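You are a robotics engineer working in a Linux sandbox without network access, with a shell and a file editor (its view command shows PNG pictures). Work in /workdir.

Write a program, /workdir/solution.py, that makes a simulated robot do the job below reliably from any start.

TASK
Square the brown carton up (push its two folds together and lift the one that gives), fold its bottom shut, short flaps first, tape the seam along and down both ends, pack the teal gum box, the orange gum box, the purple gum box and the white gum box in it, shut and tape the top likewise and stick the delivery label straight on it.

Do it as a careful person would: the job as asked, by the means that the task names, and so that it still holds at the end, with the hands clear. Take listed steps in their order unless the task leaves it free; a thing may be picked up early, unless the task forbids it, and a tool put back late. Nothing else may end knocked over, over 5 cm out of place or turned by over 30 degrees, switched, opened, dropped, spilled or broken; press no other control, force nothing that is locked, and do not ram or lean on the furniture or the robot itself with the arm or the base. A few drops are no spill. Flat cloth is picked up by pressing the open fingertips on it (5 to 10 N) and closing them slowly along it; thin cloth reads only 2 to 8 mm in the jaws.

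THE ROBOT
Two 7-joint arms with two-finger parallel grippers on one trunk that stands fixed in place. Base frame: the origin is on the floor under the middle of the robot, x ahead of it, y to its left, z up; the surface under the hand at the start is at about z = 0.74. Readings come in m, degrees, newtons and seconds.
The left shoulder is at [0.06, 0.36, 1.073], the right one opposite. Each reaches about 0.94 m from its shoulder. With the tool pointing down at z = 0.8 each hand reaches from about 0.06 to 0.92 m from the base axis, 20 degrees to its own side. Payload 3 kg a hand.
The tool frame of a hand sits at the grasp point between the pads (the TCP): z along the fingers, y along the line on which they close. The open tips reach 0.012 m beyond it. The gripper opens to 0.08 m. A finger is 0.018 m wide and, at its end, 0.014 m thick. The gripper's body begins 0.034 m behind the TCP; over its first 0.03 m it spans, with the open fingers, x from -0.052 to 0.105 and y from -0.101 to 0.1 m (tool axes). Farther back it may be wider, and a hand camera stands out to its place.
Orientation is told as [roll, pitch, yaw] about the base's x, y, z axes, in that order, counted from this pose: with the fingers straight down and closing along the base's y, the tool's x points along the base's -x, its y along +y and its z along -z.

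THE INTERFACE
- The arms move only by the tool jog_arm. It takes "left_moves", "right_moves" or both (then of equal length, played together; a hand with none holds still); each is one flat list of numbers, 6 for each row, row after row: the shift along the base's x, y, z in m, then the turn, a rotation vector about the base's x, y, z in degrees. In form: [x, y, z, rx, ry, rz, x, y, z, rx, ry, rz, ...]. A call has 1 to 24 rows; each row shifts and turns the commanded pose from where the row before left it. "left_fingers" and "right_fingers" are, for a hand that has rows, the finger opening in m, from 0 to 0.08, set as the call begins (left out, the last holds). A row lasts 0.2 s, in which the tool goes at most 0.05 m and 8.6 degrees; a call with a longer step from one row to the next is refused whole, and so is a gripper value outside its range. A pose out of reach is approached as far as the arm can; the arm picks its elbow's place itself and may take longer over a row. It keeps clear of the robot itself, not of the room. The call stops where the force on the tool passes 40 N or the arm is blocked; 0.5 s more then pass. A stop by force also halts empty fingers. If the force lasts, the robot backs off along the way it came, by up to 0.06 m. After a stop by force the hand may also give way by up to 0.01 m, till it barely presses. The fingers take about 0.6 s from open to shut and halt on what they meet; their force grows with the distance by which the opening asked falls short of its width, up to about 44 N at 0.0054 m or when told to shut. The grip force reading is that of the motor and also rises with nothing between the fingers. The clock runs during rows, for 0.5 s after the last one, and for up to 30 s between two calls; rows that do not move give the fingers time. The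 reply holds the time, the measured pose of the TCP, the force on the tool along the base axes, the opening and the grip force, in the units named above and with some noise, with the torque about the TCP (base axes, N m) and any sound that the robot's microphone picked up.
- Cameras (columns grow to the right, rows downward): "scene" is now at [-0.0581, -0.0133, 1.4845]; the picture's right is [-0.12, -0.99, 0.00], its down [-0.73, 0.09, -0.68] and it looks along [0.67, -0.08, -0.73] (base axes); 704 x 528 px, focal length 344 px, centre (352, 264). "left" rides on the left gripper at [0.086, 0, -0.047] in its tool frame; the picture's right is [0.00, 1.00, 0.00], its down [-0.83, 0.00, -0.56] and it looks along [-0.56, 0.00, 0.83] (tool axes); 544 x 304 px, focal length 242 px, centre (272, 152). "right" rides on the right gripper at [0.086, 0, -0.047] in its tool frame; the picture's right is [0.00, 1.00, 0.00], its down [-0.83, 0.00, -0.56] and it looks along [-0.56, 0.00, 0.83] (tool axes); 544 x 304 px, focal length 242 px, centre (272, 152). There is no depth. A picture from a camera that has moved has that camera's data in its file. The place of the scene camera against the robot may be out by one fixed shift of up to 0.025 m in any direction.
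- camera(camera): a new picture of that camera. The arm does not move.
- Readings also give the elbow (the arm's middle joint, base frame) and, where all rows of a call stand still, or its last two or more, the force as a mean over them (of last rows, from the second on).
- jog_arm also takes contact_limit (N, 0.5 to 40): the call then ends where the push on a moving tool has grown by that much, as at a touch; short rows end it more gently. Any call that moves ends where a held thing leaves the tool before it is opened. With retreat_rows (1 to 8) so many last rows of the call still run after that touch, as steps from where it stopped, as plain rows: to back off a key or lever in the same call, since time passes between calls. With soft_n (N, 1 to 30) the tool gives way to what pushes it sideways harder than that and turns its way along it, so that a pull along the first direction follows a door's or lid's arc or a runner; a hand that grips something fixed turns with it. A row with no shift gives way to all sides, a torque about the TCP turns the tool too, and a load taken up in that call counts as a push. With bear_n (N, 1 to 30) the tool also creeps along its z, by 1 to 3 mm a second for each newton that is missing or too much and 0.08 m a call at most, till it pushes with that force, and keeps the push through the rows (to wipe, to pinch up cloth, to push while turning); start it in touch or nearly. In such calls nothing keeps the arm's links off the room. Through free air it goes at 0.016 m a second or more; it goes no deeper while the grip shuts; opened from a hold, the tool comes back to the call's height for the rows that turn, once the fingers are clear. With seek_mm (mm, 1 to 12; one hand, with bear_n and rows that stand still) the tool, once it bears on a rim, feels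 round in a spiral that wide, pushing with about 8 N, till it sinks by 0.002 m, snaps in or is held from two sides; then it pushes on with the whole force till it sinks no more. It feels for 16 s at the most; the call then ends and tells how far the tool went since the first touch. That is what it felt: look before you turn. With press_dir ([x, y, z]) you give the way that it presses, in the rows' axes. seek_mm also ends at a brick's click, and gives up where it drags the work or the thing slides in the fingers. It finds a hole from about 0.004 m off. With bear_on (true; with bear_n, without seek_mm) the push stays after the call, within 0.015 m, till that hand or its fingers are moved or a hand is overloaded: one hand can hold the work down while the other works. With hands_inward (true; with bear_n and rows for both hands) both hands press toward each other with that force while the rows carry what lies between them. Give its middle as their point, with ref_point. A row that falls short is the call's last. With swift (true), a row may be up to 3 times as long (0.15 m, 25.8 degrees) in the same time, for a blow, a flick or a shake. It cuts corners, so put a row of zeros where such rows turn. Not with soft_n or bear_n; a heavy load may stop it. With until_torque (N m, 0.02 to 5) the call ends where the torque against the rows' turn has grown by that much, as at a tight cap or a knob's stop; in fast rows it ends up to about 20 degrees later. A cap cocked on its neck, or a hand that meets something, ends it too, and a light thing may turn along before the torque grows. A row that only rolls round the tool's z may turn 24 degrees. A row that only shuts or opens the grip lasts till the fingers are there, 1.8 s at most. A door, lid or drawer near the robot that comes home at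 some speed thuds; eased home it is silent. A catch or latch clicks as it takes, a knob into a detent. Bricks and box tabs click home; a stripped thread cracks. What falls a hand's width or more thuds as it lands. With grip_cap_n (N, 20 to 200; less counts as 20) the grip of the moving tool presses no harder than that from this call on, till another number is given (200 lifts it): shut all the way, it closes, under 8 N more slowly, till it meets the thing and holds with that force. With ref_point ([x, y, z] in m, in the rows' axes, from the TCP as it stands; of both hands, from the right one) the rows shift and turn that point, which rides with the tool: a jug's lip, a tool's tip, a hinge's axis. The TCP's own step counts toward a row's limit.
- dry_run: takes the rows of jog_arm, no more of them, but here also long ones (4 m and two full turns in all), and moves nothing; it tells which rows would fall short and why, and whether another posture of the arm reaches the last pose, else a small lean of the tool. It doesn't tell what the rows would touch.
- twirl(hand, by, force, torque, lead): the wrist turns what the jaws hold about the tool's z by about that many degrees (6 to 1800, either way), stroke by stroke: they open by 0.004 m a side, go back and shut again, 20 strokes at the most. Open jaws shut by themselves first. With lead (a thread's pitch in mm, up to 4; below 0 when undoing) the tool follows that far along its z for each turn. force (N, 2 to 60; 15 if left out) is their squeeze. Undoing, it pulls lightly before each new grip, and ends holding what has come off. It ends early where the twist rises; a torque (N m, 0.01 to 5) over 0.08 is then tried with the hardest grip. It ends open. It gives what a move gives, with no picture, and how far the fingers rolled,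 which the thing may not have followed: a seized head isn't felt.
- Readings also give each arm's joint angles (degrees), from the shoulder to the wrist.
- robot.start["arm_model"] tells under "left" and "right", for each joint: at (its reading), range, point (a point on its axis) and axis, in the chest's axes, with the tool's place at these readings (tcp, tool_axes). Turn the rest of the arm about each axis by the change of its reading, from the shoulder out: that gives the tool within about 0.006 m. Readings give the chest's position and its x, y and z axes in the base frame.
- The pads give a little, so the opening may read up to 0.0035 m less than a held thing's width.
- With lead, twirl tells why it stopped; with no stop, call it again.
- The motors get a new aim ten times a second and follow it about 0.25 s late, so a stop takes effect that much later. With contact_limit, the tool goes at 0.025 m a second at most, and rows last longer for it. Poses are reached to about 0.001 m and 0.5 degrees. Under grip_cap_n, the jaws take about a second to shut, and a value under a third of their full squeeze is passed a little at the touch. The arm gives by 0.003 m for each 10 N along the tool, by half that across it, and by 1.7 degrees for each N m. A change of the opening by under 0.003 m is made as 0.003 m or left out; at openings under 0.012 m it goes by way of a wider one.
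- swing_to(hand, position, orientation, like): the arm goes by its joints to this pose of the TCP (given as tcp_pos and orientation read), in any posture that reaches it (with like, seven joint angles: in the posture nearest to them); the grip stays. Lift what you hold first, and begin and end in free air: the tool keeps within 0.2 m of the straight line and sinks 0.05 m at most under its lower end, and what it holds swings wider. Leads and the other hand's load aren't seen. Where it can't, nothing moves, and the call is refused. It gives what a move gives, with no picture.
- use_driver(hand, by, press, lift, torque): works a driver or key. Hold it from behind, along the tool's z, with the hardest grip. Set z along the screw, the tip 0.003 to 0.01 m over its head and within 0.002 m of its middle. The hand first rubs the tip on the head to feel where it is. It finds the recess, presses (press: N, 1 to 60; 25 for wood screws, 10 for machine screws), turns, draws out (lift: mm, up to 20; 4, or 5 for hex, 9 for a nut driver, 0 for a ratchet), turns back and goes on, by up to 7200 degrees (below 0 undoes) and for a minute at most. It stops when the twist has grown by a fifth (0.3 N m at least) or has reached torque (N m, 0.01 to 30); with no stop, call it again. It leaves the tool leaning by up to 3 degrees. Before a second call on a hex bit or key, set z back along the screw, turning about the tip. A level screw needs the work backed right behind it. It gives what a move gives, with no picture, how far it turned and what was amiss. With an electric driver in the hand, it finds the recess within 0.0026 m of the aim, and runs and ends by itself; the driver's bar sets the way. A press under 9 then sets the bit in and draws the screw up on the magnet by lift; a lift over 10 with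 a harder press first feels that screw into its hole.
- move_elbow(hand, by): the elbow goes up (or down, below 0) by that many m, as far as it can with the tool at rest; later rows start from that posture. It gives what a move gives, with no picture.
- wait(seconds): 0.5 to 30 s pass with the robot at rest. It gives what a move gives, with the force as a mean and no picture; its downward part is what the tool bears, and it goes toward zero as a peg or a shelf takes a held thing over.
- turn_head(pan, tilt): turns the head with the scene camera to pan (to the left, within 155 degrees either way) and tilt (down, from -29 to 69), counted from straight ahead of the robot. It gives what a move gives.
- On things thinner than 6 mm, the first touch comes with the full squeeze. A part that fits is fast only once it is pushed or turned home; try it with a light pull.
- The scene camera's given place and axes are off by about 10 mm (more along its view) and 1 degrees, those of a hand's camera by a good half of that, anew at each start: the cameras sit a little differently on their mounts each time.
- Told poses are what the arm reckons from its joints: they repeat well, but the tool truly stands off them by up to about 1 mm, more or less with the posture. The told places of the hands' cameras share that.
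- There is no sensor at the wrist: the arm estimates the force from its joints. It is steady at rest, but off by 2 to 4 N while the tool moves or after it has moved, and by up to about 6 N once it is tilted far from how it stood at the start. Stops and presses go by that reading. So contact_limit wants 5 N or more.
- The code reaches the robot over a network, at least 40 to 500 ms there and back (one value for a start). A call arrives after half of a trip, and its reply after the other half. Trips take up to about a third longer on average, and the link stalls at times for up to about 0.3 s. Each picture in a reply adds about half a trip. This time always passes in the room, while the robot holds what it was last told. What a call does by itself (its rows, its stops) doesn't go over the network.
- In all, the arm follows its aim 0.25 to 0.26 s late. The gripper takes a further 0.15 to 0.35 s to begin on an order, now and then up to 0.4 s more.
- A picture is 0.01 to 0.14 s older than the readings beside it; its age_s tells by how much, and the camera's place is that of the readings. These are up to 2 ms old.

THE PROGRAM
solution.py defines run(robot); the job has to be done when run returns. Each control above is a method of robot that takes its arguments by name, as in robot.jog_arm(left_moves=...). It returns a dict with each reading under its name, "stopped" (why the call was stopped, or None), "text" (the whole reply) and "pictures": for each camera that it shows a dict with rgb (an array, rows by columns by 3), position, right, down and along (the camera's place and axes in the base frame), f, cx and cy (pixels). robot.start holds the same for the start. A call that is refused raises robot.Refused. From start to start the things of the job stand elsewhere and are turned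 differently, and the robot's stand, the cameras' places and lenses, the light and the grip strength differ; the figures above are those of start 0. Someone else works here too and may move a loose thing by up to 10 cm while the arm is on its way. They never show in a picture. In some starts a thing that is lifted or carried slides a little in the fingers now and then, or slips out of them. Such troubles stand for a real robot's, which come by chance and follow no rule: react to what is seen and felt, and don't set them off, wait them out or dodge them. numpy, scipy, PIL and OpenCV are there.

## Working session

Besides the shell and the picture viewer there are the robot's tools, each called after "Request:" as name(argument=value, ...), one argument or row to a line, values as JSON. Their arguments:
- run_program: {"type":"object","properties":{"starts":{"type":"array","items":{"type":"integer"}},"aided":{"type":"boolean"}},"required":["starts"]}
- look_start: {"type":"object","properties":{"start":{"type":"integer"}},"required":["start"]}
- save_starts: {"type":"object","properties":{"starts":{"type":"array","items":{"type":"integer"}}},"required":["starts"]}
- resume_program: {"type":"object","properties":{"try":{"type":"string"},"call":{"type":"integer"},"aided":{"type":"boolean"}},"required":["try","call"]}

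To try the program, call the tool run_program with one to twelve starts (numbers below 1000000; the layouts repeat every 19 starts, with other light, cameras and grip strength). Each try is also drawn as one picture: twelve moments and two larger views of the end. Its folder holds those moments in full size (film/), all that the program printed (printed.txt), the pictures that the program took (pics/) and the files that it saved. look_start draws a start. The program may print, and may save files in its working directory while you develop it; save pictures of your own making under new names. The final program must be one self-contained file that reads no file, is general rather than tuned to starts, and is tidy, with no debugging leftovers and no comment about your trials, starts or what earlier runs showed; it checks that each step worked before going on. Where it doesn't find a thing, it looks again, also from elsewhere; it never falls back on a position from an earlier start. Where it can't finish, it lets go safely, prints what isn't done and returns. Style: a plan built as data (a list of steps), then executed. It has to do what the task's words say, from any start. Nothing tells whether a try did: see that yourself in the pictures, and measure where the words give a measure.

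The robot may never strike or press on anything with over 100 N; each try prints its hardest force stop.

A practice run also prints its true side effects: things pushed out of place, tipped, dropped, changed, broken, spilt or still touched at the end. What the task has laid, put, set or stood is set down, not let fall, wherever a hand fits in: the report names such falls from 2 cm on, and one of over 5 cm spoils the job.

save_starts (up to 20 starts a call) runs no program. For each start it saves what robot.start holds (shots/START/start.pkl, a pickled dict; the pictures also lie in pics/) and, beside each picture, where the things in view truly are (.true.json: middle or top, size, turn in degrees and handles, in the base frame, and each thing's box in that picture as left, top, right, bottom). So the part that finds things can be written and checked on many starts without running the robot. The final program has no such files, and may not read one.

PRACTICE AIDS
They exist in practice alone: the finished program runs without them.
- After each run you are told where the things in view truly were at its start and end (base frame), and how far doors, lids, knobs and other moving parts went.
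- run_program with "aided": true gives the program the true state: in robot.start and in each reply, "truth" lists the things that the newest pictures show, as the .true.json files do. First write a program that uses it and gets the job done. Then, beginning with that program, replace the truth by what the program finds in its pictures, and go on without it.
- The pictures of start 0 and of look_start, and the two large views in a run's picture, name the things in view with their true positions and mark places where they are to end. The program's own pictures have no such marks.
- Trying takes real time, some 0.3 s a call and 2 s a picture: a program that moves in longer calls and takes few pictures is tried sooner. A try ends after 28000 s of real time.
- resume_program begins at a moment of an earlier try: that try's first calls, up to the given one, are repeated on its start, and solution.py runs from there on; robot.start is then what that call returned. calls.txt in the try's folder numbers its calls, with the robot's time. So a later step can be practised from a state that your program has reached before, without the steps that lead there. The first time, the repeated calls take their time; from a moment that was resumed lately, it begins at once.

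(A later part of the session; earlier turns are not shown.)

```bash
cd /workdir; cat src/p0_head.py src/p1_view.py
```

```text
"""Make up a carton, pack four gum boxes in it, tape it and label it."""
from collections import namedtuple
from contextlib import suppress
from functools import partial
from itertools import combinations, product
from operator import itemgetter

import cv2
import numpy as np
from scipy import ndimage
from scipy.optimize import least_squares, minimize
from scipy.spatial.transform import Rotation

TABLE = 0.74
X, Y, Z = np.eye(3)
HANDS = ('left', 'right')
SIDE = {'left': 1, 'right': -1}
OTHER = {'left': 'right', 'right': 'left'}


class Trouble(Exception):
    """A step did not have the effect that it should have."""


# ---------------------------------------------------------------- geometry
# A pose is a pair (point, axes). Angles are in degrees, lengths in m.

def vec(*values):
    return np.array(values, float)


def unit(v):
    return np.asarray(v, float) / np.linalg.norm(v)


def cos(angle):
    return np.cos(np.radians(angle))


def sin(angle):
    return np.sin(np.radians(angle))


def wrap(angle, period=360):
    return (angle + period / 2) % period - period / 2


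def heading(yaw):
    return vec(cos(yaw), sin(yaw), 0)


def bearing(v):
    return np.degrees(np.arctan2(v[1], v[0]))


def rot(axis, angle):
    return Rotation.from_rotvec(unit(axis) * angle, degrees=True).as_matrix()


def frame(z, x):
    z = unit(z)
    x = unit(x - z * (x @ z))
    return np.column_stack([x, np.cross(z, x), z])


def down(yaw):
    """Tool axes with the fingers straight down and the camera looking along yaw."""
    return frame(-Z, -heading(yaw))


def lean(out, angle):
    """Tool axes with the camera on the side `out` and the wrist leaning that way."""
    return frame(-Z * cos(angle) - out * sin(angle), out)


def at(point, axes, x=0.0, y=0.0, z=0.012):
    """The pose that brings the tool's point (x, y, z), a fingertip by default, to `point`."""
    return point - axes @ vec(x, y, z), axes


def shifted(pose, by):
    return pose[0] + by, pose[1]


def raised(pose, height):
    return shifted(pose, Z * height)


def at_height(pose, height):
    return vec(*pose[0][:2], TABLE + height), pose[1]


def drawn_back(pose, distance):
    return shifted(pose, -distance * pose[1][:, 2])


def turned(pose, pivot, turn, new_pivot):
    return new_pivot + turn @ (pose[0] - pivot), turn @ pose[1]


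def on_table(x, y):
    return vec(x, y, TABLE)


def corners(xs, ys, zs):
    return np.array(list(product(xs, ys, zs)), float)


def placed(points, place):
    """Points of a thing's own frame in the base frame; place is (x, y, yaw) on the table."""
    c, s = cos(place[2]), sin(place[2])
    return points @ np.array([[c, s, 0], [-s, c, 0], [0, 0, 1]]) + on_table(*place[:2])


def unplaced(points, place):
    return (points - on_table(*place[:2])) @ rot(Z, place[2])


def bearings(place):
    """The middle of a place, the direction along it and the direction to the left of that."""
    return on_table(*place[:2]), heading(place[2]), heading(place[2] + 90)


def close_to(place, other, distance, angle):
    return np.hypot(*(place[:2] - other[:2])) < distance and abs(wrap(place[2] - other[2])) < angle


# ---------------------------------------------------------------- pictures

CELL = 0.004
GRID = np.stack(np.meshgrid(np.arange(0.2, 1.05, CELL), np.arange(-0.8, 0.8, CELL), TABLE, indexing='ij'), -1)[:, :, 0]


def colour_masks(rgb, clear):
    """Sort the pixels by colour, taken against the bench and carton, which fill most of a picture."""
    light = np.log(cv2.GaussianBlur(rgb.astype(np.float32), (0, 0), 1) + 8)
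    red, blue = light[..., 0] - light[..., 1], light[..., 2] - light[..., 1]
    brown = (clear > 0) & (red > 0.08) & (blue < -0.15)
    brown = brown if brown.mean() > 0.1 else clear > 0
    red, blue, level = (a - np.median(a[brown]) for a in (red, blue, light.mean(2)))
    grey = (blue > 0.18) & (abs(red + 0.24) < 0.2)
    masks = {'teal': (red < -0.55) & (blue < 0.45), 'orange': blue < -0.48, 'purple': (blue > 0.7) & (red > 0.15),
             'white': grey & (level > 0.15), 'dark': grey & (level < -0.1), 'foreign': (blue > 0.18) | (abs(red) > 0.4),
             'red': (red + 1.5 * blue.clip(0, 0.3) > 0.45) & (blue < 0.6), 'tape': (blue < -0.14) & (red > 0.05)}
    return {name: mask * clear for name, mask in masks.items()}


class View:
    """One picture of a hand camera, with the maps of edge directions that shapes are laid on."""

    def __init__(self, picture, hand, tool, opening, mount):
        self.hand = hand
        self.rgb = np.asarray(picture['rgb'], np.uint8)
        self.f = picture['f']
        self.middle = vec(picture['cx'] - 0.5, picture['cy'] - 0.5)
        told = np.column_stack([picture[k] for k in ('right', 'down', 'along')])
        self.told = np.asarray(picture['position'], float), Rotation.from_matrix(told).as_matrix()
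        self.correct(mount)
        self.clear = np.ones(self.rgb.shape[:2], np.float32)
        for side in (1, -1):
            finger = np.vstack([corners((-0.012, 0.012), (-0.002, 0.018), (0.014,)),
                                corners((-0.014, 0.014), (-0.002, 0.032), (-0.025,))])
            finger = (finger + Y * opening / 2) * (1, side, 1) @ tool[1].T + tool[0]
            cv2.fillConvexPoly(self.clear, cv2.convexHull(np.int32(self.pixels(finger))), 0)
        self.colours = colour_masks(self.rgb, self.clear)
        light = cv2.GaussianBlur(np.log(self.rgb.astype(np.float32) + 25), (0, 0), 0.8)
        gx, gy = cv2.Sobel(light, cv2.CV_32F, 1, 0), cv2.Sobel(light, cv2.CV_32F, 0, 1)
        tensor = np.dstack([(gx * gx - gy * gy).sum(2), (2 * gx * gy).sum(2), (gx * gx + gy * gy).sum(2)])
        grain = np.median(tensor[..., 2])
        broad, sharp = (cv2.GaussianBlur(tensor, (0, 0), blur) for blur in (1.2, 0.7))
        broad = broad[..., :2] / (broad[..., 2:] + 3 * grain) * self.clear[..., None]
        sharp = sharp[..., :2] / np.sqrt(sharp[..., 2:] + 3 * grain) * self.clear[..., None]
        self.edges = {'coarse': cv2.GaussianBlur(broad, (0, 0), 2.5), 'plain': broad,
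                      'fine': sharp / (np.sqrt(grain) * 8 + np.linalg.norm(sharp, axis=2, keepdims=True))}

    def correct(self, mount):
        """Apply the shift and turn by which the camera sits off its told place."""
        eye, axes = self.told
        self.eye = eye + axes @ mount[:3]
        self.axes = axes @ Rotation.from_rotvec(mount[3:]).as_matrix()

    def pixels(self, points):
        local = (points - self.eye) @ self.axes
        return self.middle + self.f * local[..., :2] / np.maximum(local[..., 2:], 1e-3)

    def rays(self, pixels):
        local = np.column_stack([(pixels - self.middle) / self.f, np.ones(len(pixels))])
        return local @ self.axes.T / np.linalg.norm(local, axis=1, keepdims=True)

    def sample(self, image, points):
        """Values of an image at a 2D array of points; zero outside the picture."""
        where = np.float32(self.pixels(points))
        return cv2.remap(image, where[..., 0], where[..., 1], cv2.INTER_LINEAR)

    def agreement(self, points, tangents, detail):
        """How well the picture's edges run along the tangents at these points, from -1 to 1."""
        found = self.sample(self.edges[detail], points)
        dx, dy = np.moveaxis(self.pixels(points + 0.001 * tangents) - self.pixels(points), -1, 0)
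        return (found[..., 0] * (dy * dy - dx * dx) - found[..., 1] * 2 * dx * dy) / (dx * dx + dy * dy + 1e-9)


def share(views, colour, points):
    """For each point, the share of the views that show this colour there; nan where none sees it."""
    points = np.array(points, ndmin=3)
    seen = sum(view.sample(view.clear, points) for view in views)
    hits = sum(view.sample(view.colours[colour], points) for view in views)
    return np.where(seen > 0.5, hits / np.maximum(seen, 0.5), np.nan)


def coverage(views, colour, points):
    """How much of a patch shows this colour; zero if it is mostly out of sight."""
    found = share(views, colour, points)
    return np.nanmean(found) if np.isnan(found).mean() < 0.6 else 0.0


def blobs(views, colour, height, width):
    """Middles of patches of about this width and colour that lie at this height, best first."""
    found = share(views, colour, GRID + Z * height)
    inner = ndimage.uniform_filter(np.nan_to_num(found), round(0.8 * width / CELL))
    outer = ndimage.uniform_filter(np.nan_to_num(found, nan=0.5), round(2.5 * width / CELL))
    score = ndimage.gaussian_filter(inner - outer, 2)
    peaks = (score == ndimage.maximum_filter(score, 15)) & (score > 0.15)
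    return GRID[peaks][np.argsort(-score[peaks])]


def calibrate(views):
    """Find how each hand camera truly sits: lines of sight to one feature have to meet."""
    sift = cv2.SIFT_create(contrastThreshold=0.02)
    features = []
    for view in views:
        keys, marks = sift.detectAndCompute(cv2.cvtColor(view.rgb, cv2.COLOR_RGB2GRAY), np.uint8(view.clear))
        if len(keys) > 2:
            features.append((view, np.array([key.pt for key in keys]) - 0.25, marks))
    pairs = []
    for (a, in_a, marks_a), (b, in_b, marks_b) in combinations(features, 2):
        nearest = cv2.BFMatcher().knnMatch(marks_a, marks_b, k=2)
        good = [m for m, second in nearest if m.distance < 0.8 * second.distance]
        pairs.append((a, in_a[[m.queryIdx for m in good]], b, in_b[[m.trainIdx for m in good]]))
    spread = vec(0.004, 0.004, 0.008, 0.008, 0.008, 0.008)

    def misses(guess):
        for view in views:
            view.correct(guess.reshape(2, 6)[HANDS.index(view.hand)] * spread)
        gaps, heights = [], []
        for a, in_a, b, in_b in pairs:
            ray_a, ray_b, base = a.rays(in_a), b.rays(in_b), b.eye - a.eye
            normal = np.cross(ray_a, ray_b)
            square = (normal ** 2).sum(1) + 1e-9
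            reach = (np.cross(base, ray_b) * normal).sum(1) / square
            gaps.append(normal @ base / np.sqrt(square) * a.f / np.maximum(reach, 0.2))
            heights.append(a.eye[2] + reach * ray_a[:, 2] - TABLE)
        return np.concatenate(gaps), np.concatenate(heights)

    guess = np.zeros(12)
    for gate in (16, 4, 1.5):
        gaps, heights = misses(guess)
        keep = (abs(gaps) < gate) & (heights > -0.04) & (heights < 0.2)
        guess = least_squares(lambda g: np.r_[misses(g)[0][keep], 0.4 * g], guess,
                              loss='cauchy', f_scale=gate / 3).x
    misses(guess)
    return dict(zip(HANDS, guess.reshape(2, 6) * spread))


# ---------------------------------------------------------------- shapes

def panel(corner, a, b):
    return np.array([corner, a, b], float)


def border(plate):
    o, a, b = plate
    return [(o, o + a), (o + a, o + a + b), (o + a + b, o + b), (o + b, o)]


def cuboid(xs, ys, zs):
    o, (a, b, c) = vec(xs[0], ys[0], zs[0]), np.diag([np.ptp(xs), np.ptp(ys), np.ptp(zs)])
    return [panel(o + c, a, b), panel(o, a, c), panel(o + b, a, c), panel(o, b, c), panel(o + a, b, c)]


def ring(x, y, z, radius):
    points = [vec(x, y, z) + radius * heading(a) for a in range(0, 361, 15)]
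    return list(zip(points, points[1:]))


class Shape:
    """Opaque panels and the lines that a picture should show, in the thing's own frame."""

    def __init__(self, panels=(), lines=None, spacing=0.008):
        self.panels = np.array(panels).reshape(-1, 3, 3)
        if lines is None:
            lines = [line for plate in panels for line in border(plate)]
        points, tangents = [], []
        for a, b in {tuple(np.round(np.add(a, b), 4)): (np.array(a), np.array(b)) for a, b in lines}.values():
            count = max(1, round(np.linalg.norm(b - a) / spacing))
            points += [a + (b - a) * (i + 0.5) / count for i in range(count)]
            tangents += [unit(b - a)] * count
        self.points, self.tangents = np.array(points), np.array(tangents)

    def seen_from(self, view, place):
        """Which of the points no panel hides."""
        sight = (view.eye - on_table(*place[:2])) @ rot(Z, place[2]) - self.points
        seen = np.ones(len(sight), bool)
        for o, a, b in self.panels:
            local = np.linalg.inv(np.column_stack([a, b, unit(np.cross(a, b))])).T
            start, way = (self.points - o) @ local, sight @ local
            share = -start[:, 2] / (way[:, 2] + 1e-12)
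            hit = start[:, :2] + share[:, None] * way[:, :2]
            seen &= ~((share > 0.012) & (hit > -0.002).all(1) & (hit < 1.002).all(1))
        return seen

    def match(self, views, place, detail='plain', shifts=np.zeros((1, 3)), seen=None):
        """Mean agreement with the pictures at `place`, once for each shift from there."""
        total, count = 0, 0
        for view, mask in zip(views, seen or [self.seen_from(view, place) for view in views]):
            if mask.any():
                points = placed(self.points[mask], place) + shifts[:, None]
                total += view.agreement(points, self.tangents[mask] @ rot(Z, place[2]).T, detail).sum(1)
                count += view.sample(view.clear, points).sum(1).clip(0.6 * mask.sum())
        return total / np.maximum(count, 1) + np.zeros(len(shifts))

    def refine(self, views, place):
        for detail in ('coarse', 'fine'):
            seen = [self.seen_from(view, place) for view in views]
            steps = np.vstack([np.zeros(3), np.diag([0.003, 0.003, 2])])
            place = minimize(lambda p: -self.match(views, p, detail, seen=seen)[0], place, method='Nelder-Mead',
                             options=dict(initial_simplex=place + steps, xatol=0.01, fatol=1e-4)).x
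        return place

    def search(self, views, near, reach, turn, stride=0.008):
        """The best place within `reach` and `turn` of `near`, and its match."""
        grid = np.arange(-reach, reach + 1e-6, stride)
        shifts = corners(grid, grid, (0,))
        trials = []
        for yaw in near[2] + np.linspace(-turn, turn, int(turn / 2.5) + 1):
            scores = self.match(views, (*near[:2], yaw), 'coarse', shifts)
            trials.append((scores.max(), (*(near[:2] + shifts[scores.argmax(), :2]), yaw)))
        places = [self.refine(views, vec(*place)) for _, place in sorted(trials)[-3:]]
        scores = [self.match(views, place)[0] for place in places]
        return places[np.argmax(scores)], max(scores)
```

```bash
cd /workdir; cat src/p2_models.py src/p3_rig.py
```

```text
# ---------------------------------------------------------------- the things of the job

HALF_LENGTH, HALF_WIDTH = 0.097, 0.0645     # to the middle of the carton's walls
BOARD, FLAP = 0.004, 0.0635
ON_LEGS, UPRIGHT = 0.1595, 0.098            # height of the upper long creases
BOX_RESTS = ((0.07, 0.045, 0.036), (0.07, 0.036, 0.045), (0.045, 0.036, 0.07))
GUN_ROLL, GUN_ROLLER = vec(0.081, 0.028, 0), vec(0.1865, -0.032, 0)     # from where the handle is gripped
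GUN_MIDDLE, GUN_SIZE = vec(0.045, 0.019, 0), (0.307, 0.125, 0.058)
HANDLE = 0.023
LABEL_HEIGHT, LABEL_TAB, LABEL_PANEL = 0.075, 0.026, 0.054


def flat_carton():
    """The folded carton; x starts in the middle of the lower long wall and runs to the fold that gives."""
    lines = []
    for x0, x1, z0, z1, crease in ((-0.094, 0.028, 0.008, 0.012, 0.043), (0.032, 0.219, 0.012, 0.008, 0.047)):
        lines += [((x0, y, z0), (x1, y, z1)) for y in (crease, -crease, crease + FLAP, -crease - FLAP)]
    lines += [((x, -0.11, 0.006), (x, 0.11, 0.006)) for x in (-0.094, 0.22)]
    lines += [((x, s * 0.048, 0.01), (x, s * 0.108, 0.01)) for x in (0.028, 0.03, 0.032) for s in (1, -1)]
    return Shape(lines=lines, spacing=0.012)


def carton(upper=(0, 0), lower=(0, 0), corner=88, tilt=np.eye(3)):
    """The squared carton, x along it. upper and lower tell how far the (short, long) flaps are folded in."""
    long, short = X * HALF_LENGTH, heading(corner) * HALF_WIDTH
    panels, lines = [], []
    for kind, (middle, half, crease) in enumerate(((long, short, 0.044), (short, long, 0.048))):
        for side in (1, -1):
            inward = unit(np.cross(Z, half))
            inward *= -np.sign(inward @ middle) * side
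            panels.append(panel(side * middle - half - Z * crease, 2 * half, 2 * crease * Z))
            lines += border(panels[-1])[1::2] * kind
            flap = half - unit(half) * 0.003
            for end, angles in ((Z, upper), (-Z, lower)):
                panels.append(panel(side * middle - flap + end * crease, 2 * flap,
                                    FLAP * (end * cos(angles[kind]) + inward * sin(angles[kind]))))
                hinge, one_side, tip, other_side = border(panels[-1])
                if angles[1] == 90:
                    lines += [hinge, one_side, other_side] * kind
                else:
                    lines += [one_side, tip, other_side] + [hinge] * (angles[kind] != 0)
    panels, lines = np.array(panels) @ tilt.T, np.array(lines) @ tilt.T
    lift = Z * (BOARD / 4 - lines[..., 2].min())
    panels[:, 0] += lift
    return Shape(panels, lines + lift, spacing=0.012)


def gum_box(size, base=0.0):
    sides = cuboid((-size[0] / 2, size[0] / 2), (-size[1] / 2, size[1] / 2), (base, base + size[2]))
    return Shape(sides[:1] if base else sides, spacing=0.005)


def tape_gun(upside_down):
    """The tape gun lying flat, x from its grip to its roll; upside down it shows its side plate."""
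    if upside_down:
        plate = [vec(x, y, 0.056) for x, y in ((0.004, -0.015), (0.004, 0.041), (0.114, 0.041), (0.196, -0.03),
                                               (0.187, -0.042), (0.141, -0.03), (0.004, -0.015))]
        lines = [*zip(plate, plate[1:]), *ring(*GUN_ROLL[:2], 0.053, 0.054)[2:10:2],
                 *border(panel((-0.106, -0.009, 0.034), vec(0.1, 0, 0.006), Y * 0.018))[::2]]
    else:
        lines = border(panel((-0.106, -0.0085, 0.043), X * 0.125, Y * 0.018))
        for middle, radius in ((GUN_ROLL, 0.054), (GUN_ROLL, 0.038), (GUN_ROLLER, 0.0115)):
            lines += ring(*middle[:2], 0.053, radius)[::2]
    return Shape(lines=np.multiply(lines, (1, -1 if upside_down else 1, 1)), spacing=0.006)


def label(height):
    return Shape([panel((-0.04, -0.025, height), X * 0.08, Y * 0.05)], spacing=0.004)


def patch(xs, ys, zs):
    """Points spread over a rectangle or block."""
    return corners(*(np.unique(np.linspace(*np.broadcast_to(span, 2), 7)) for span in (xs, ys, zs)))


def best_views(views, point, count=3):
    """The nearest of the views that show the surroundings of a point."""
    around = patch((-0.03, 0.03), (-0.03, 0.03), 0)[None] + point
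    good = [view for view in views if view.sample(view.clear, around).mean() > 0.7]
    return sorted(good, key=lambda view: np.linalg.norm(view.eye - point))[:count]


def refind_box(views, box):
    """The box, if the pictures show its edges about where it was last seen."""
    place, match = gum_box(box[1]).search(views, box[0], 0.015, 10, 0.005)
    return (place, box[1]) if match > 0.6 else None


def find_box(views, colour, skip):
    """Place and size of the gum box of this colour on the bench, or None."""
    for spot in [spot for spot in blobs(views, colour, 0.036, 0.045) if not skip(spot)][:4]:
        near, fits = best_views(views, spot + Z * 0.036), []
        for size in BOX_RESTS if near else ():
            place, match = gum_box(size).search(near, vec(*spot[:2], 0), 0.025, 90, 0.005)
            top = placed(patch((-0.4, 0.4), (-0.4, 0.4), 1) * size, place)
            if match > 0.52 and coverage(near, colour, top) > 0.3:
                fits.append((match, place, size))
        if fits:
            return max(fits, key=itemgetter(0))[1:]
    return None


def red_bars(views):
    """Middles and directions of the long red patches that single pictures show, the longest first."""
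    bars = []
    for view in views:
        red = ndimage.binary_opening(view.sample(view.colours['red'], GRID + Z * 0.035) > 0.5, np.ones((3, 3)))
        patches, count = ndimage.label(red)
        for cells in (GRID[patches == number + 1] for number in range(count)):
            spread, axes = np.linalg.eigh(np.cov(cells[:, :2].T))
            width, length = np.sqrt(12 * spread)
            if 0.05 < length < 0.18 and width < length / 2:
                bars.append((length, cells.mean(0), bearing(axes[:, 1])))
    return [bar[1:] for bar in sorted(bars, key=itemgetter(0), reverse=True)]


def fit_gun(views, near, upside_down, reach):
    """Match, place and side of the gun near a place; no match unless its handle and hub show red."""
    place, match = tape_gun(upside_down).search(views, near, reach, 10, 0.004)
    handle = patch((-0.05, -0.01), (-0.005, 0.005), 0.04)
    hub = patch((0.07, 0.09), (-0.058, -0.048) if upside_down else (0.02, 0.04), 0.053)
    red = min(coverage(views, 'red', placed(points, place)) for points in (handle, hub))
    return match * (red > 0.3), place, upside_down


def find_gun(views):
    """Place of the tape gun and whether it lies upside down, or None. Its red handle gives it away."""
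    for middle, yaw in red_bars(views)[:4]:
        near = best_views([view for view in views if coverage([view], 'red', middle + Z * 0.035) > 0.5], middle)
        fits = [fit_gun(near, vec(*(middle + heading(way) * 0.044)[:2], way), upside_down, 0.04)
                for way, upside_down in product((yaw, yaw + 180), (False, True)) if near]
        match, *found = max(fits, key=itemgetter(0), default=(0,))
        if match > 0.55:
            return found
    return None


def find_label(views):
    """Place of the label on its feeder, x pointing into the feeder, or None."""
    for spot in blobs(views, 'white', LABEL_HEIGHT, 0.05)[:6]:
        near = best_views(views, spot + Z * LABEL_HEIGHT)
        if near:
            place, match = label(LABEL_HEIGHT).search(near, vec(*spot[:2], 0), 0.025, 90, 0.005)
            beside = np.vstack([patch((0, 0.04), (s * 0.032, s * 0.05), LABEL_HEIGHT) for s in (1, -1)])
            if match > 0.7 and coverage(near, 'dark', placed(beside, place)) > 0.7:
                return place
    return None


def standing_ground(views, loose_things, feeder):
    """Distance from each cell of the bench to the feeder, leaflet and devices; below zero within them."""
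    seen, hits = np.zeros((2, *GRID.shape[:2]))
    for view in views:
        clear = view.clear.copy()
        for place, size in loose_things:
            outline = view.pixels(placed(corners((-0.55, 0.55), (-0.55, 0.55), (0, 1.05)) * size, place))
            cv2.fillConvexPoly(clear, cv2.convexHull(np.int32(outline)), 0)
        seen += view.sample(clear, GRID)
        hits += view.sample(view.colours['foreign'] * clear, GRID)
    taken = (hits > 0.7 * seen) & (seen > 0.5) & (GRID[..., 0] > 0.55)
    taken = ndimage.binary_opening(ndimage.binary_closing(taken, iterations=2), np.ones((7, 7)))
    local = unplaced(GRID, feeder)
    taken |= (abs(local[..., 0] - 0.04) < 0.055) & (abs(local[..., 1]) < 0.06)
    taken = ndimage.grey_closing(np.maximum.accumulate(taken, axis=0), (1, 30))
    return CELL * (ndimage.distance_transform_edt(~taken) - ndimage.distance_transform_edt(taken))


# ---------------------------------------------------------------- the arms

CAMERA = vec(0.086, 0, -0.047), frame(vec(-0.5619, 0, 0.8272), Y)
CRUISE = 0.3        # a height over the bench at which the hands clear everything
POSTURE = [25, -23, 0, 137, 14, 67, -15]


def each(make):
    """One value for each hand, made from its side: 1 for the left, -1 for the right."""
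    return {hand: make(SIDE[hand]) for hand in HANDS}


def camera_pose(eye, target, yaw):
    """The pose in which the hand's camera looks from `eye` at `target`, with the fingers towards yaw."""
    along = target - eye
    axes = frame(along, np.cross(heading(yaw), along)) @ CAMERA[1].T
    return eye - axes @ CAMERA[0], axes


HOME = each(lambda side: camera_pose(vec(0.36, 0.2 * side, 1.16), vec(0.52, 0, 0.84), -35 * side))
ASIDE = each(lambda side: (vec(0.42, 0.52 * side, 1.1), down(0)))


def tilt_and_yaw(hand, axes):
    """Split the tool's axes into a tilt from straight down and a yaw within the wrist's range."""
    hinge = np.cross(-Z, axes[:, 2]) + 1e-9
    tilt = unit(hinge) * np.arctan2(np.linalg.norm(hinge), -axes[2, 2])
    middle = -60 * SIDE[hand]
    return tilt, middle + wrap(bearing(Rotation.from_rotvec(-tilt).apply(-axes[:, 0])) - middle)


def flight(hand, start, goal, tip=np.zeros(3)):
    """A path on which the tool's point `tip` goes straight and the wrist stays within its range."""
    (tilt, yaw), (new_tilt, new_yaw) = tilt_and_yaw(hand, start[1]), tilt_and_yaw(hand, goal[1])
    here, there = start[0] + start[1] @ tip, goal[0] + goal[1] @ tip
    return [at(here + (there - here) * f,
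               Rotation.from_rotvec(tilt + (new_tilt - tilt) * f).as_matrix() @ down(yaw + (new_yaw - yaw) * f), *tip)
            for f in np.arange(1, 7) / 6]


def within_reach(hand, pose):
    wrist = pose[0] - 0.21 * pose[1][:, 2]
    return (np.linalg.norm(wrist - vec(0.06, 0.36 * SIDE[hand], 1.073)) < 0.765
            and abs(tilt_and_yaw(hand, pose[1])[1] + 60 * SIDE[hand]) < 145)


class Rig:
    """The two arms with their cameras. `aim` holds the commanded pose of each hand."""

    def __init__(self, robot):
        self.robot, self.reading = robot, robot.start
        self.aim = {hand: self.pose(hand) for hand in HANDS}
        self.mounts = {hand: np.zeros(6) for hand in HANDS}
        self.moves = 0

    def pose(self, hand):
        turn = Rotation.from_euler('xyz', self.reading[hand + '_orientation'], degrees=True)
        return vec(*self.reading[hand + '_tcp_pos']), turn.as_matrix() @ down(0)

    def opening(self, hand):
        return self.reading[hand + '_opening']

    def support(self, hand):
        return self.reading[hand + '_contact_force'][2]

    def torque(self, hand):
        return vec(*self.reading[hand + '_wrist_torque'])

    def holds(self, hand, width=None):
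        if width is not None and abs(self.opening(hand) + 0.001 - width) > 0.005:
            return False
        return self.opening(hand) > 0.008 and self.reading[hand + '_grasp_force'] > 12

    def free_hands(self):
        return [hand for hand in HANDS if not self.holds(hand)]

    def move(self, paths, step=0.04, turn=7.5, jaws=None, rest=0, touch=None):
        """Take each hand to a pose, or through a list of poses. Tells whether a touch ended the move."""
        legs = []
        for hand, path in paths.items():
            poses = [self.aim[hand]] + (path if isinstance(path, list) else [path])
            legs.append([np.r_[b[0] - a[0], Rotation.from_matrix(b[1] @ a[1].T).as_rotvec(degrees=True)]
                         for a, b in zip(poses, poses[1:])])
        legs = np.array(legs)
        sizes = np.linalg.norm(legs.reshape(len(legs), -1, 2, 3), axis=3) / (step, turn)
        counts = np.ceil(sizes.max((0, 2))).clip(1).astype(int)
        rows = np.pad(np.repeat(legs / counts[:, None], counts, axis=1), ((0, 0), (0, rest), (0, 0)))
        options = {} if jaws is None else {hand + '_fingers': jaws for hand in paths}
        if touch:
            options['contact_limit'] = touch
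        for first in range(0, rows.shape[1], 24):
            self.play(dict(zip(paths, rows[:, first:first + 24])), options)
            stop = self.reading['stopped']
            if stop and touch and 'changed by as much' in stop:
                return True
            if stop:
                raise Trouble(stop)
        return False

    def play(self, rows, options):
        moves = {hand + '_moves': part.ravel().tolist() for hand, part in rows.items()}
        self.reading = self.robot.jog_arm(**moves, **options)
        self.moves += 1
        short = []
        for hand, part in rows.items():
            point, axes = self.aim[hand]
            for row in part:
                point, axes = point + row[:3], Rotation.from_rotvec(row[3:], degrees=True).as_matrix() @ axes
            lost = self.reading['stopped'] or hand + ' hand out of reach' in self.reading['text']
            self.aim[hand] = self.pose(hand) if lost else (point, axes)
            short.append(np.linalg.norm(self.aim[hand][0] - point))
        if max(short) > 0.012 and not self.reading['stopped']:
            raise Trouble('a pose is out of reach')

    def fly(self, goals, jaws=None, tip=np.zeros(3)):
        """Move briskly through free air."""
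        paths = {hand: flight(hand, self.aim[hand], goal, tip) for hand, goal in goals.items()}
        self.move(paths, 0.049, 8.5, jaws, rest=1)
        self.aim.update({hand: self.pose(hand) for hand in goals})

    def hover(self, hand, pose, jaws=None):
        """Come to a pose from straight above, with the other hand out of the way."""
        self.fly({hand: at_height(pose, CRUISE), OTHER[hand]: ASIDE[OTHER[hand]]}, jaws)
        self.move({hand: pose}, rest=1)

    def climb(self, hand):
        self.move({hand: at_height(self.aim[hand], CRUISE)})

    def rise(self, hands, height, step=0.04):
        self.move({hand: raised(self.aim[hand], height) for hand in hands}, step)

    def grip(self, hand, opening):
        self.move({hand: self.aim[hand]}, jaws=opening, rest=4)

    def dwell(self, seconds):
        self.reading = self.robot.wait(seconds=seconds)

    def feel(self, hand, pose, start, limit, sense, goal, stiffness, stride=0.004):
        """Advance along pose(x) in small steps until sense() has grown by `goal`; gives that x."""
        self.move({hand: pose(start)}, 0.01, rest=3)
        x, zero = start, sense()
        while sense() - zero < 0.88 * goal:
            x += np.clip((goal - sense() + zero) / stiffness, 0.001, stride)
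            if x > limit:
                raise Trouble('the hand felt nothing where the carton should be')
            self.move({hand: pose(x)}, 0.004, rest=2)
        return x

    def press(self, hand, pose, start, limit, force, stride=0.004):
        """Lower a hand from `start` below the pose until it bears with this force; gives the depth."""
        return self.feel(hand, lambda x: raised(pose, -x), start, limit, partial(self.support, hand),
                         force, 2800, stride)

    def slide(self, hand, path, force, jaws):
        """Press the fingertips on a thing at the first pose and draw it along the path."""
        self.hover(hand, raised(path[0], 0.05), jaws)
        depth = self.press(hand, path[0], -0.015, 0.015, force)
        self.move({hand: [raised(pose, -depth) for pose in path]}, 0.015, 5, rest=2)
        self.climb(hand)

    def go_home(self):
        """Bring the free hands to where they watch the carton, with the elbows up."""
        away = {hand: HOME[hand] for hand in self.free_hands()
                if np.linalg.norm(self.aim[hand][0] - HOME[hand][0]) > 0.005}
        if away:
            self.fly(away, jaws=0.08)
        for hand in away:
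            if abs(np.subtract(self.reading[hand + '_joint angles'], POSTURE)).max() > 10:
                self.swing(hand, HOME[hand], POSTURE)

    def swing(self, hand, pose, posture):
        orientation = Rotation.from_matrix(pose[1] @ down(0).T).as_euler('xyz', degrees=True)
        self.reading = self.robot.swing_to(hand=hand, position=pose[0].tolist(), orientation=orientation.tolist(),
                                           like=posture)
        self.moves += 1
        self.aim[hand] = self.pose(hand)

    def look(self, hand):
        picture = self.robot.camera(camera=hand)['pictures'][hand]
        return View(picture, hand, self.pose(hand), self.opening(hand), self.mounts[hand])

    def let_go(self):
        """Set down whatever is held, open the hands and draw them back and up."""
        for hand in HANDS:
            if self.holds(hand):
                self.move({hand: at_height(self.aim[hand], 0.02)}, 0.005, touch=8)
                self.grip(hand, min(0.08, self.opening(hand) + 0.012))
        low = [hand for hand in HANDS if self.aim[hand][0][2] < TABLE + CRUISE - 0.03]
        if low:
            self.move({hand: drawn_back(self.aim[hand], 0.03) for hand in low}, 0.01)
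            self.move({hand: at_height(self.aim[hand], CRUISE) for hand in low}, 0.02)
        self.go_home()
```

```bash
cd /workdir; cat src/p4_job.py
```

```text
# ---------------------------------------------------------------- what is known of the bench

COLOURS = ('teal', 'orange', 'purple', 'white')
SLOTS = np.array([on_table(0.46, y) for y in (0.59, 0.49, 0.39, 0.29)] + [on_table(0.36, 0.26)])
OPENING_PLACE = vec(0.47, 0.0, -90)
STAGES = {
    'flat': flat_carton(),
    'square': carton(tilt=rot(X, 90)),
    'standing': carton(),
    'short flaps in': carton((90, 0)),
    'bottom shut': carton((90, 50)),
    'bottom taped': carton((90, 90)),
    'on end': carton((90, 90), tilt=rot(Y, 90)),
    'open': carton((0, 0), (90, 90), 93),
    'spread': carton((0, -55), (90, 90), 93),
    'top short flaps in': carton((58, -55), (90, 90), 93),
    'top shut': carton((88, 47), (90, 90), 93),
    'sealed': carton((90, 90), (90, 90), 93),
}
# Places from which the bench is searched: the camera's x, its y outwards from the middle of the hand's half, z, yaw.
LOOKOUTS = ((0.40, 0.04, 1.08, 0), (0.52, 0.02, 1.14, 0), (0.58, 0.22, 1.12, 90), (0.64, 0.08, 1.12, 135),
            (0.5, 0.34, 1.14, 70), (0.36, 0.2, 1.14, 20))
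HALVES = {'left': on_table(0.63, 0.10), 'right': on_table(0.63, -0.28)}


class Job:
    """The robot, and where the things were last seen."""

    def __init__(self, robot):
        self.rig = Rig(robot)
        self.stage, self.carton = 'flat', None
        self.boxes, self.packed, self.carried = {}, {}, None
        self.gun_home, self.gun_away = None, False
        self.label = self.ground = None
        self.work = vec(0.53, 0.0, 5)
        self.views, self.viewed_at = [], None

    def scan(self):
        """Pictures of the bench from one lookout after the other; yields all that were taken so far."""
        views, hands = [], self.rig.free_hands()
        self.rig.go_home()
        for x, out, z, yaw in LOOKOUTS:
            self.rig.fly({hand: camera_pose(vec(x, HALVES[hand][1] + out * SIDE[hand], z), HALVES[hand],
                                            -yaw * SIDE[hand]) for hand in hands})
            views = views + [self.rig.look(hand) for hand in hands]
            yield views

    def seek(self, what, find, views=()):
        """Find a thing in these pictures, or else in new ones from more and more places."""
        found = find(views) if views else None
        if found is None:
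            found = next((found for found in map(find, self.scan()) if found is not None), None)
            self.rig.go_home()
        if found is None:
            raise Trouble(f'the {what} is not to be seen')
        return found

    def watch(self):
        """The pictures of the free hands from their home poses; new ones if anything has moved since."""
        self.rig.go_home()
        if self.viewed_at != self.rig.moves:
            self.views, self.viewed_at = [self.rig.look(hand) for hand in self.rig.free_hands()], self.rig.moves
        return self.views

    def sight(self, *stages):
        """Find the carton, and tell which of these stages it is at."""
        self.stage, self.carton = self.seek('carton', partial(find_carton, stages, self.carton), self.watch())
        return self.stage

    def room_at(self, points):
        cells = (points - GRID[0, 0])[:, :2] / CELL
        return ndimage.map_coordinates(self.ground, cells.T, order=1, mode='nearest')

    def other_boxes(self, colour=None):
        return [box for name, box in self.boxes.items() if name != colour]

    def obstacles(self, but=None):
        """Places and sizes of the loose things that a hand has to stay clear of."""
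        things = self.other_boxes(but) + [(self.label, (0.08, 0.05, LABEL_HEIGHT))]
        if self.stage != 'flat':
            things.append((self.carton, 2 * abs(STAGES[self.stage].points).max(0) * (1, 1, 0.5) + BOARD))
        return things

    def seek_box(self, colour, views=()):
        def taken(spot):
            return (self.ground is not None and self.room_at(spot[None])[0] < -0.03
                    or any(np.hypot(*(spot - place)[:2]) < 0.03 for place, _ in self.other_boxes(colour)))

        self.boxes[colour] = self.seek(colour + ' gum box', partial(find_box, colour=colour, skip=taken), views)

    def check_box(self, colour, hand):
        """Make sure that the hand's camera shows the box where it should be; if not, search for it."""
        found = refind_box([self.rig.look(hand)], self.boxes[colour])
        if found is None:
            self.rig.climb(hand)
            self.seek_box(colour)
            raise Trouble(f'the {colour} gum box was not where it should be')
        self.boxes[colour] = found


def find_carton(stages, expected, views):
    """The stage and place that fit best, searched near the expected place first and then on the whole bench."""
    fits = []
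    for area, enough in (((expected, 0.024, 10, 0.008), 0.42), ((vec(0.58, -0.08, 0), 0.24, 180, 0.012), 0.36)):
        fits += [(stage, *STAGES[stage].search(views[:4], *area)) for stage in stages]
        stage, place, match = max(fits, key=itemgetter(2))
        if match > min(enough, 0.35 if stage == 'flat' else 1):
            return stage, place
    return None


def find_flat_carton(views):
    place, match = STAGES['flat'].search(views[:4], vec(0.62, -0.12, 0), 0.24, 180, 0.012)
    return place if match > 0.36 else None


def survey(job):
    rig = job.rig
    views = next(views for views in job.scan() if len(views) == 8)
    rig.mounts = calibrate(views)
    job.carton = job.seek('carton', find_flat_carton, views)
    job.gun_home, _ = job.seek('tape gun', find_gun, views)
    job.label = job.seek('label', find_label, views)
    for colour in COLOURS:
        job.seek_box(colour, views)
    job.work[0] = np.clip(job.label[0] - 0.235, 0.515, 0.53)
    gun = vec(*placed(GUN_MIDDLE, job.gun_home)[:2], job.gun_home[2]), GUN_SIZE
    job.ground = standing_ground(views, [gun, *job.boxes.values()], job.label)


# ---------------------------------------------------------------- taking and setting down

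HAND = np.vstack([patch((-0.02, 0.02), (-0.1, 0.1), -0.034), patch((-0.052, -0.03), (-0.016, 0.016), -0.046),
                  patch((0.075, 0.107), (-0.016, 0.016), -0.05), patch((-0.045, 0.045), (-0.1, 0.1), -0.1)])
FINGER = np.vstack([patch((-0.009, 0.009), (0, 0.014), 0.012), patch((-0.01, 0.01), (0, 0.026), -0.022)])


def room_around(job, points, things):
    """How far these points stay from the things and from all that stands at the back of the bench."""
    apart, above = job.room_at(points), points[:, 2] - TABLE - 0.08
    gaps = [np.where(apart > 0, np.maximum(apart, above), (above + 2.5 * apart) / 2)]
    for place, size in things:
        gaps.append((abs(unplaced(points, place)) - np.multiply(size, (0.5, 0.5, 1))).max(1))
    return np.min(gaps)


def clearance(job, pose, opening, things):
    finger = FINGER + Y * opening / 2
    return room_around(job, np.vstack([HAND, finger, finger * (1, -1, 1)]) @ pose[1].T + pose[0], things)


def roomiest(job, strokes, things):
    """The hand and the stroke of its fingertips that leave the most room."""
    options = []
    for hand, stroke in product(HANDS, strokes):
        if all(within_reach(hand, pose) for pose in stroke) and stroke[-1][0][0] > 0.38:
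            start, end = (clearance(job, pose, 0.012, things) for pose in stroke)
            options.append((3 * min(start, 0.01) + min(end, 0.1) + 0.01 * SIDE[hand] * stroke[0][0][1], hand, stroke))
    if not options:
        raise Trouble('no hand can get at the thing')
    return max(options, key=itemgetter(0))[1:]


def draw_out(job, place, size, things, ways=range(90, 271, 45)):
    """Slide a thing that leaves the hand no room into the open, pressing on the trailing part of its top."""
    strokes = []
    for way in ways:
        behind = 1 / max(abs(heading(way - place[2])[:2]) / np.multiply(size[:2], 0.5)) - 0.01
        pose = at(placed(Z * size[2], place) - heading(way) * behind, lean(heading(way), 25), x=-0.009)
        strokes.append([pose, shifted(pose, heading(way) * 0.08)])
    job.rig.slide(*roomiest(job, strokes, things), 7, 0.012)


def descend_and_grip(rig, hand, pose, width):
    rig.move({hand: raised(pose, 0.06)})
    if rig.move({hand: pose}, 0.005, touch=12):
        raise Trouble('the fingers met something on the way down')
    rig.grip(hand, 0.0)
    if not rig.holds(hand, width):
        rig.grip(hand, 0.08 if rig.holds(hand) else 0.012)
        raise Trouble('the grip is not as wide as it should be')


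def set_down(rig, hand, pose, width, opening):
    rig.move({hand: raised(pose, 0.03)}, 0.03)
    if not rig.holds(hand, width):
        raise Trouble('the load has left the fingers')
    rig.move({hand: pose}, 0.005, touch=10)
    rig.grip(hand, opening)


# ---------------------------------------------------------------- gum boxes

Grasp = namedtuple('Grasp', 'cost room hand pose width slot')
BOX_LENGTH, BOX_WIDTH, BOX_HEIGHT = BOX_RESTS[0]


def gape(width):
    return min(0.08, width + 0.022)


def grasps(job, colour):
    """The ways to take a box and set it on a free slot, each with a cost that is lower the safer it is."""
    place, size = job.boxes[colour]
    free = [slot for slot in SLOTS
            if all(np.hypot(*(slot - other)[:2]) > 0.085 for other, _ in job.other_boxes(colour))]
    for hand, quarter, tilt in product(HANDS, range(4), (0, 15, 25)):
        width = size[1 - quarter % 2]
        pose = placed(Z * (size[2] - 0.001), place), lean(-heading(place[2] + 90 * quarter), tilt)
        ends = [(slot + Z * size[2], lean(Y * SIDE[hand], tilt)) for slot in free]
        ends = [end for end in ends if within_reach(hand, end) and within_reach(hand, raised(end, 0.13))]
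        if ends and within_reach(hand, pose) and within_reach(hand, raised(pose, 0.13)):
            room = min(clearance(job, pose, gape(width), job.obstacles(colour)), 0.012)
            cost = (-1000 * room + abs(tilt) / 15 + 3 * (width > 0.06) + (hand == 'right')
                    + abs(tilt_and_yaw(hand, pose[1])[1] + 30 * SIDE[hand]) / 90)
            yield Grasp(cost, room, hand, pose, width, ends[0])


def best_grasp(job, colour):
    return min(grasps(job, colour), key=itemgetter(0), default=Grasp(np.inf, 0, *[None] * 4))


def pick_box(job, colour, hand, pose, width):
    """Look at a box again from just above it, and grip it."""
    before = job.boxes[colour][0]
    job.rig.hover(hand, drawn_back(pose, 0.13), gape(width))
    job.check_box(colour, hand)
    now = job.boxes[colour][0]
    pose = turned(pose, on_table(*before[:2]), rot(Z, now[2] - before[2]), on_table(*now[:2]))
    descend_and_grip(job.rig, hand, pose, width)


def lay_flat(job, colour):
    """Push a box that stands on a narrow side over, near its top."""
    rig, (place, size) = job.rig, job.boxes[colour]
    strokes = [[at(placed(vec(0, way * s, size[2] - 0.006), place), down(place[2] + 90 * facing)) for s in (-0.04, 0.02)]
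               for way, facing in product((1, -1), repeat=2)]
    hand, (start, end) = roomiest(job, strokes, job.obstacles(colour))
    rig.hover(hand, raised(start, 0.06), 0.012)
    if not rig.move({hand: start}, 0.005, touch=12):
        rig.move({hand: end}, 0.006)
    rig.climb(hand)


def in_slot(job, colour):
    place, size = job.boxes[colour]
    return size == BOX_RESTS[0] and np.hypot(*(SLOTS[:, :2] - place[:2]).T).min() < 0.03


def park(job, colour):
    """Bring a box a step nearer to lying flat on a slot."""
    rig, (place, size), grasp = job.rig, job.boxes[colour], best_grasp(job, colour)
    if grasp.room < 0.006:
        draw_out(job, place, size, job.obstacles(colour))
        job.seek_box(colour)
    elif size != BOX_RESTS[0]:
        lay_flat(job, colour)
        job.seek_box(colour)
    else:
        hand, height = grasp.hand, 0.1 if job.stage == 'flat' else 0.19
        pick_box(job, colour, hand, grasp.pose, grasp.width)
        rig.rise([hand], height)
        rig.fly({hand: raised(grasp.slot, height)})
        turn = bearing(grasp.slot[1][:, 1]) - bearing(grasp.pose[1][:, 1])
        job.boxes[colour] = vec(*grasp.slot[0][:2], place[2] + turn), size
        try:
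            set_down(rig, hand, grasp.slot, grasp.width, gape(grasp.width))
        finally:
            rig.move({hand: drawn_back(grasp.slot, 0.13)}, rest=1)
            job.check_box(colour, hand)
        rig.climb(hand)


def loose_boxes(job):
    return [colour for colour in job.boxes if not in_slot(job, colour)]


def clear_bench(job):
    """Set the boxes aside, the easiest first."""
    for _ in range(2 * len(COLOURS)):
        if loose_boxes(job):
            park(job, min(loose_boxes(job), key=lambda colour: best_grasp(job, colour).cost))


def lower_stack(job):
    """The end of the carton that holds fewer boxes, and the height of its top."""
    count, end = min((list(job.packed.values()).count(end), end) for end in (-1, 1))
    return end, 2 * BOARD + count * BOX_HEIGHT


def pack(job, colour):
    """Carry a box in from the side and lay it on the lower of the two stacks in the carton."""
    rig = job.rig
    clear_bench(job)
    middle, along, across = bearings(job.carton)
    end, level = lower_stack(job)
    place, _ = job.boxes[colour]
    pick_box(job, colour, 'left', (placed(Z * (BOX_HEIGHT + 0.002), place), down(wrap(place[2] + 45, 180) - 45)), BOX_WIDTH)
    job.carried = colour
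    pose = middle + along * end * 0.04 + Z * max(0.0665, level + BOX_HEIGHT + 0.002), frame(-Z, -along * end)
    over = at_height(pose, 0.21)
    rig.rise(['left'], 0.1)
    rig.fly({'left': shifted(over, across * 0.2)})
    rig.move({'left': over}, rest=1)
    set_down(rig, 'left', pose, BOX_WIDTH, BOX_WIDTH + 0.008)
    rig.climb('left')


def find_inside(job, colour, views):
    """The end of the carton at which the pictures show this box in it, or None."""
    for spot in blobs(views, colour, lower_stack(job)[1] + BOX_HEIGHT, BOX_WIDTH):
        along, across, _ = unplaced(spot, job.carton)
        if abs(along) < 0.08 and abs(across) < 0.055:
            return 1 if along > 0 else -1
    return None


def is_packed(job, colour):
    job.sight('spread')
    if colour != job.carried:
        return False
    end = find_inside(job, colour, job.views)
    if end is None:
        middle = on_table(*job.carton[:2])
        job.rig.fly({'right': ASIDE['right'], 'left': camera_pose(middle + Z * 0.36, middle, job.carton[2])})
        end = find_inside(job, colour, [job.rig.look('left')])
    if end is None:
        job.seek_box(colour)
    else:
        job.packed[colour] = end
        del job.boxes[colour]
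    job.carried = None
    return end is not None
```

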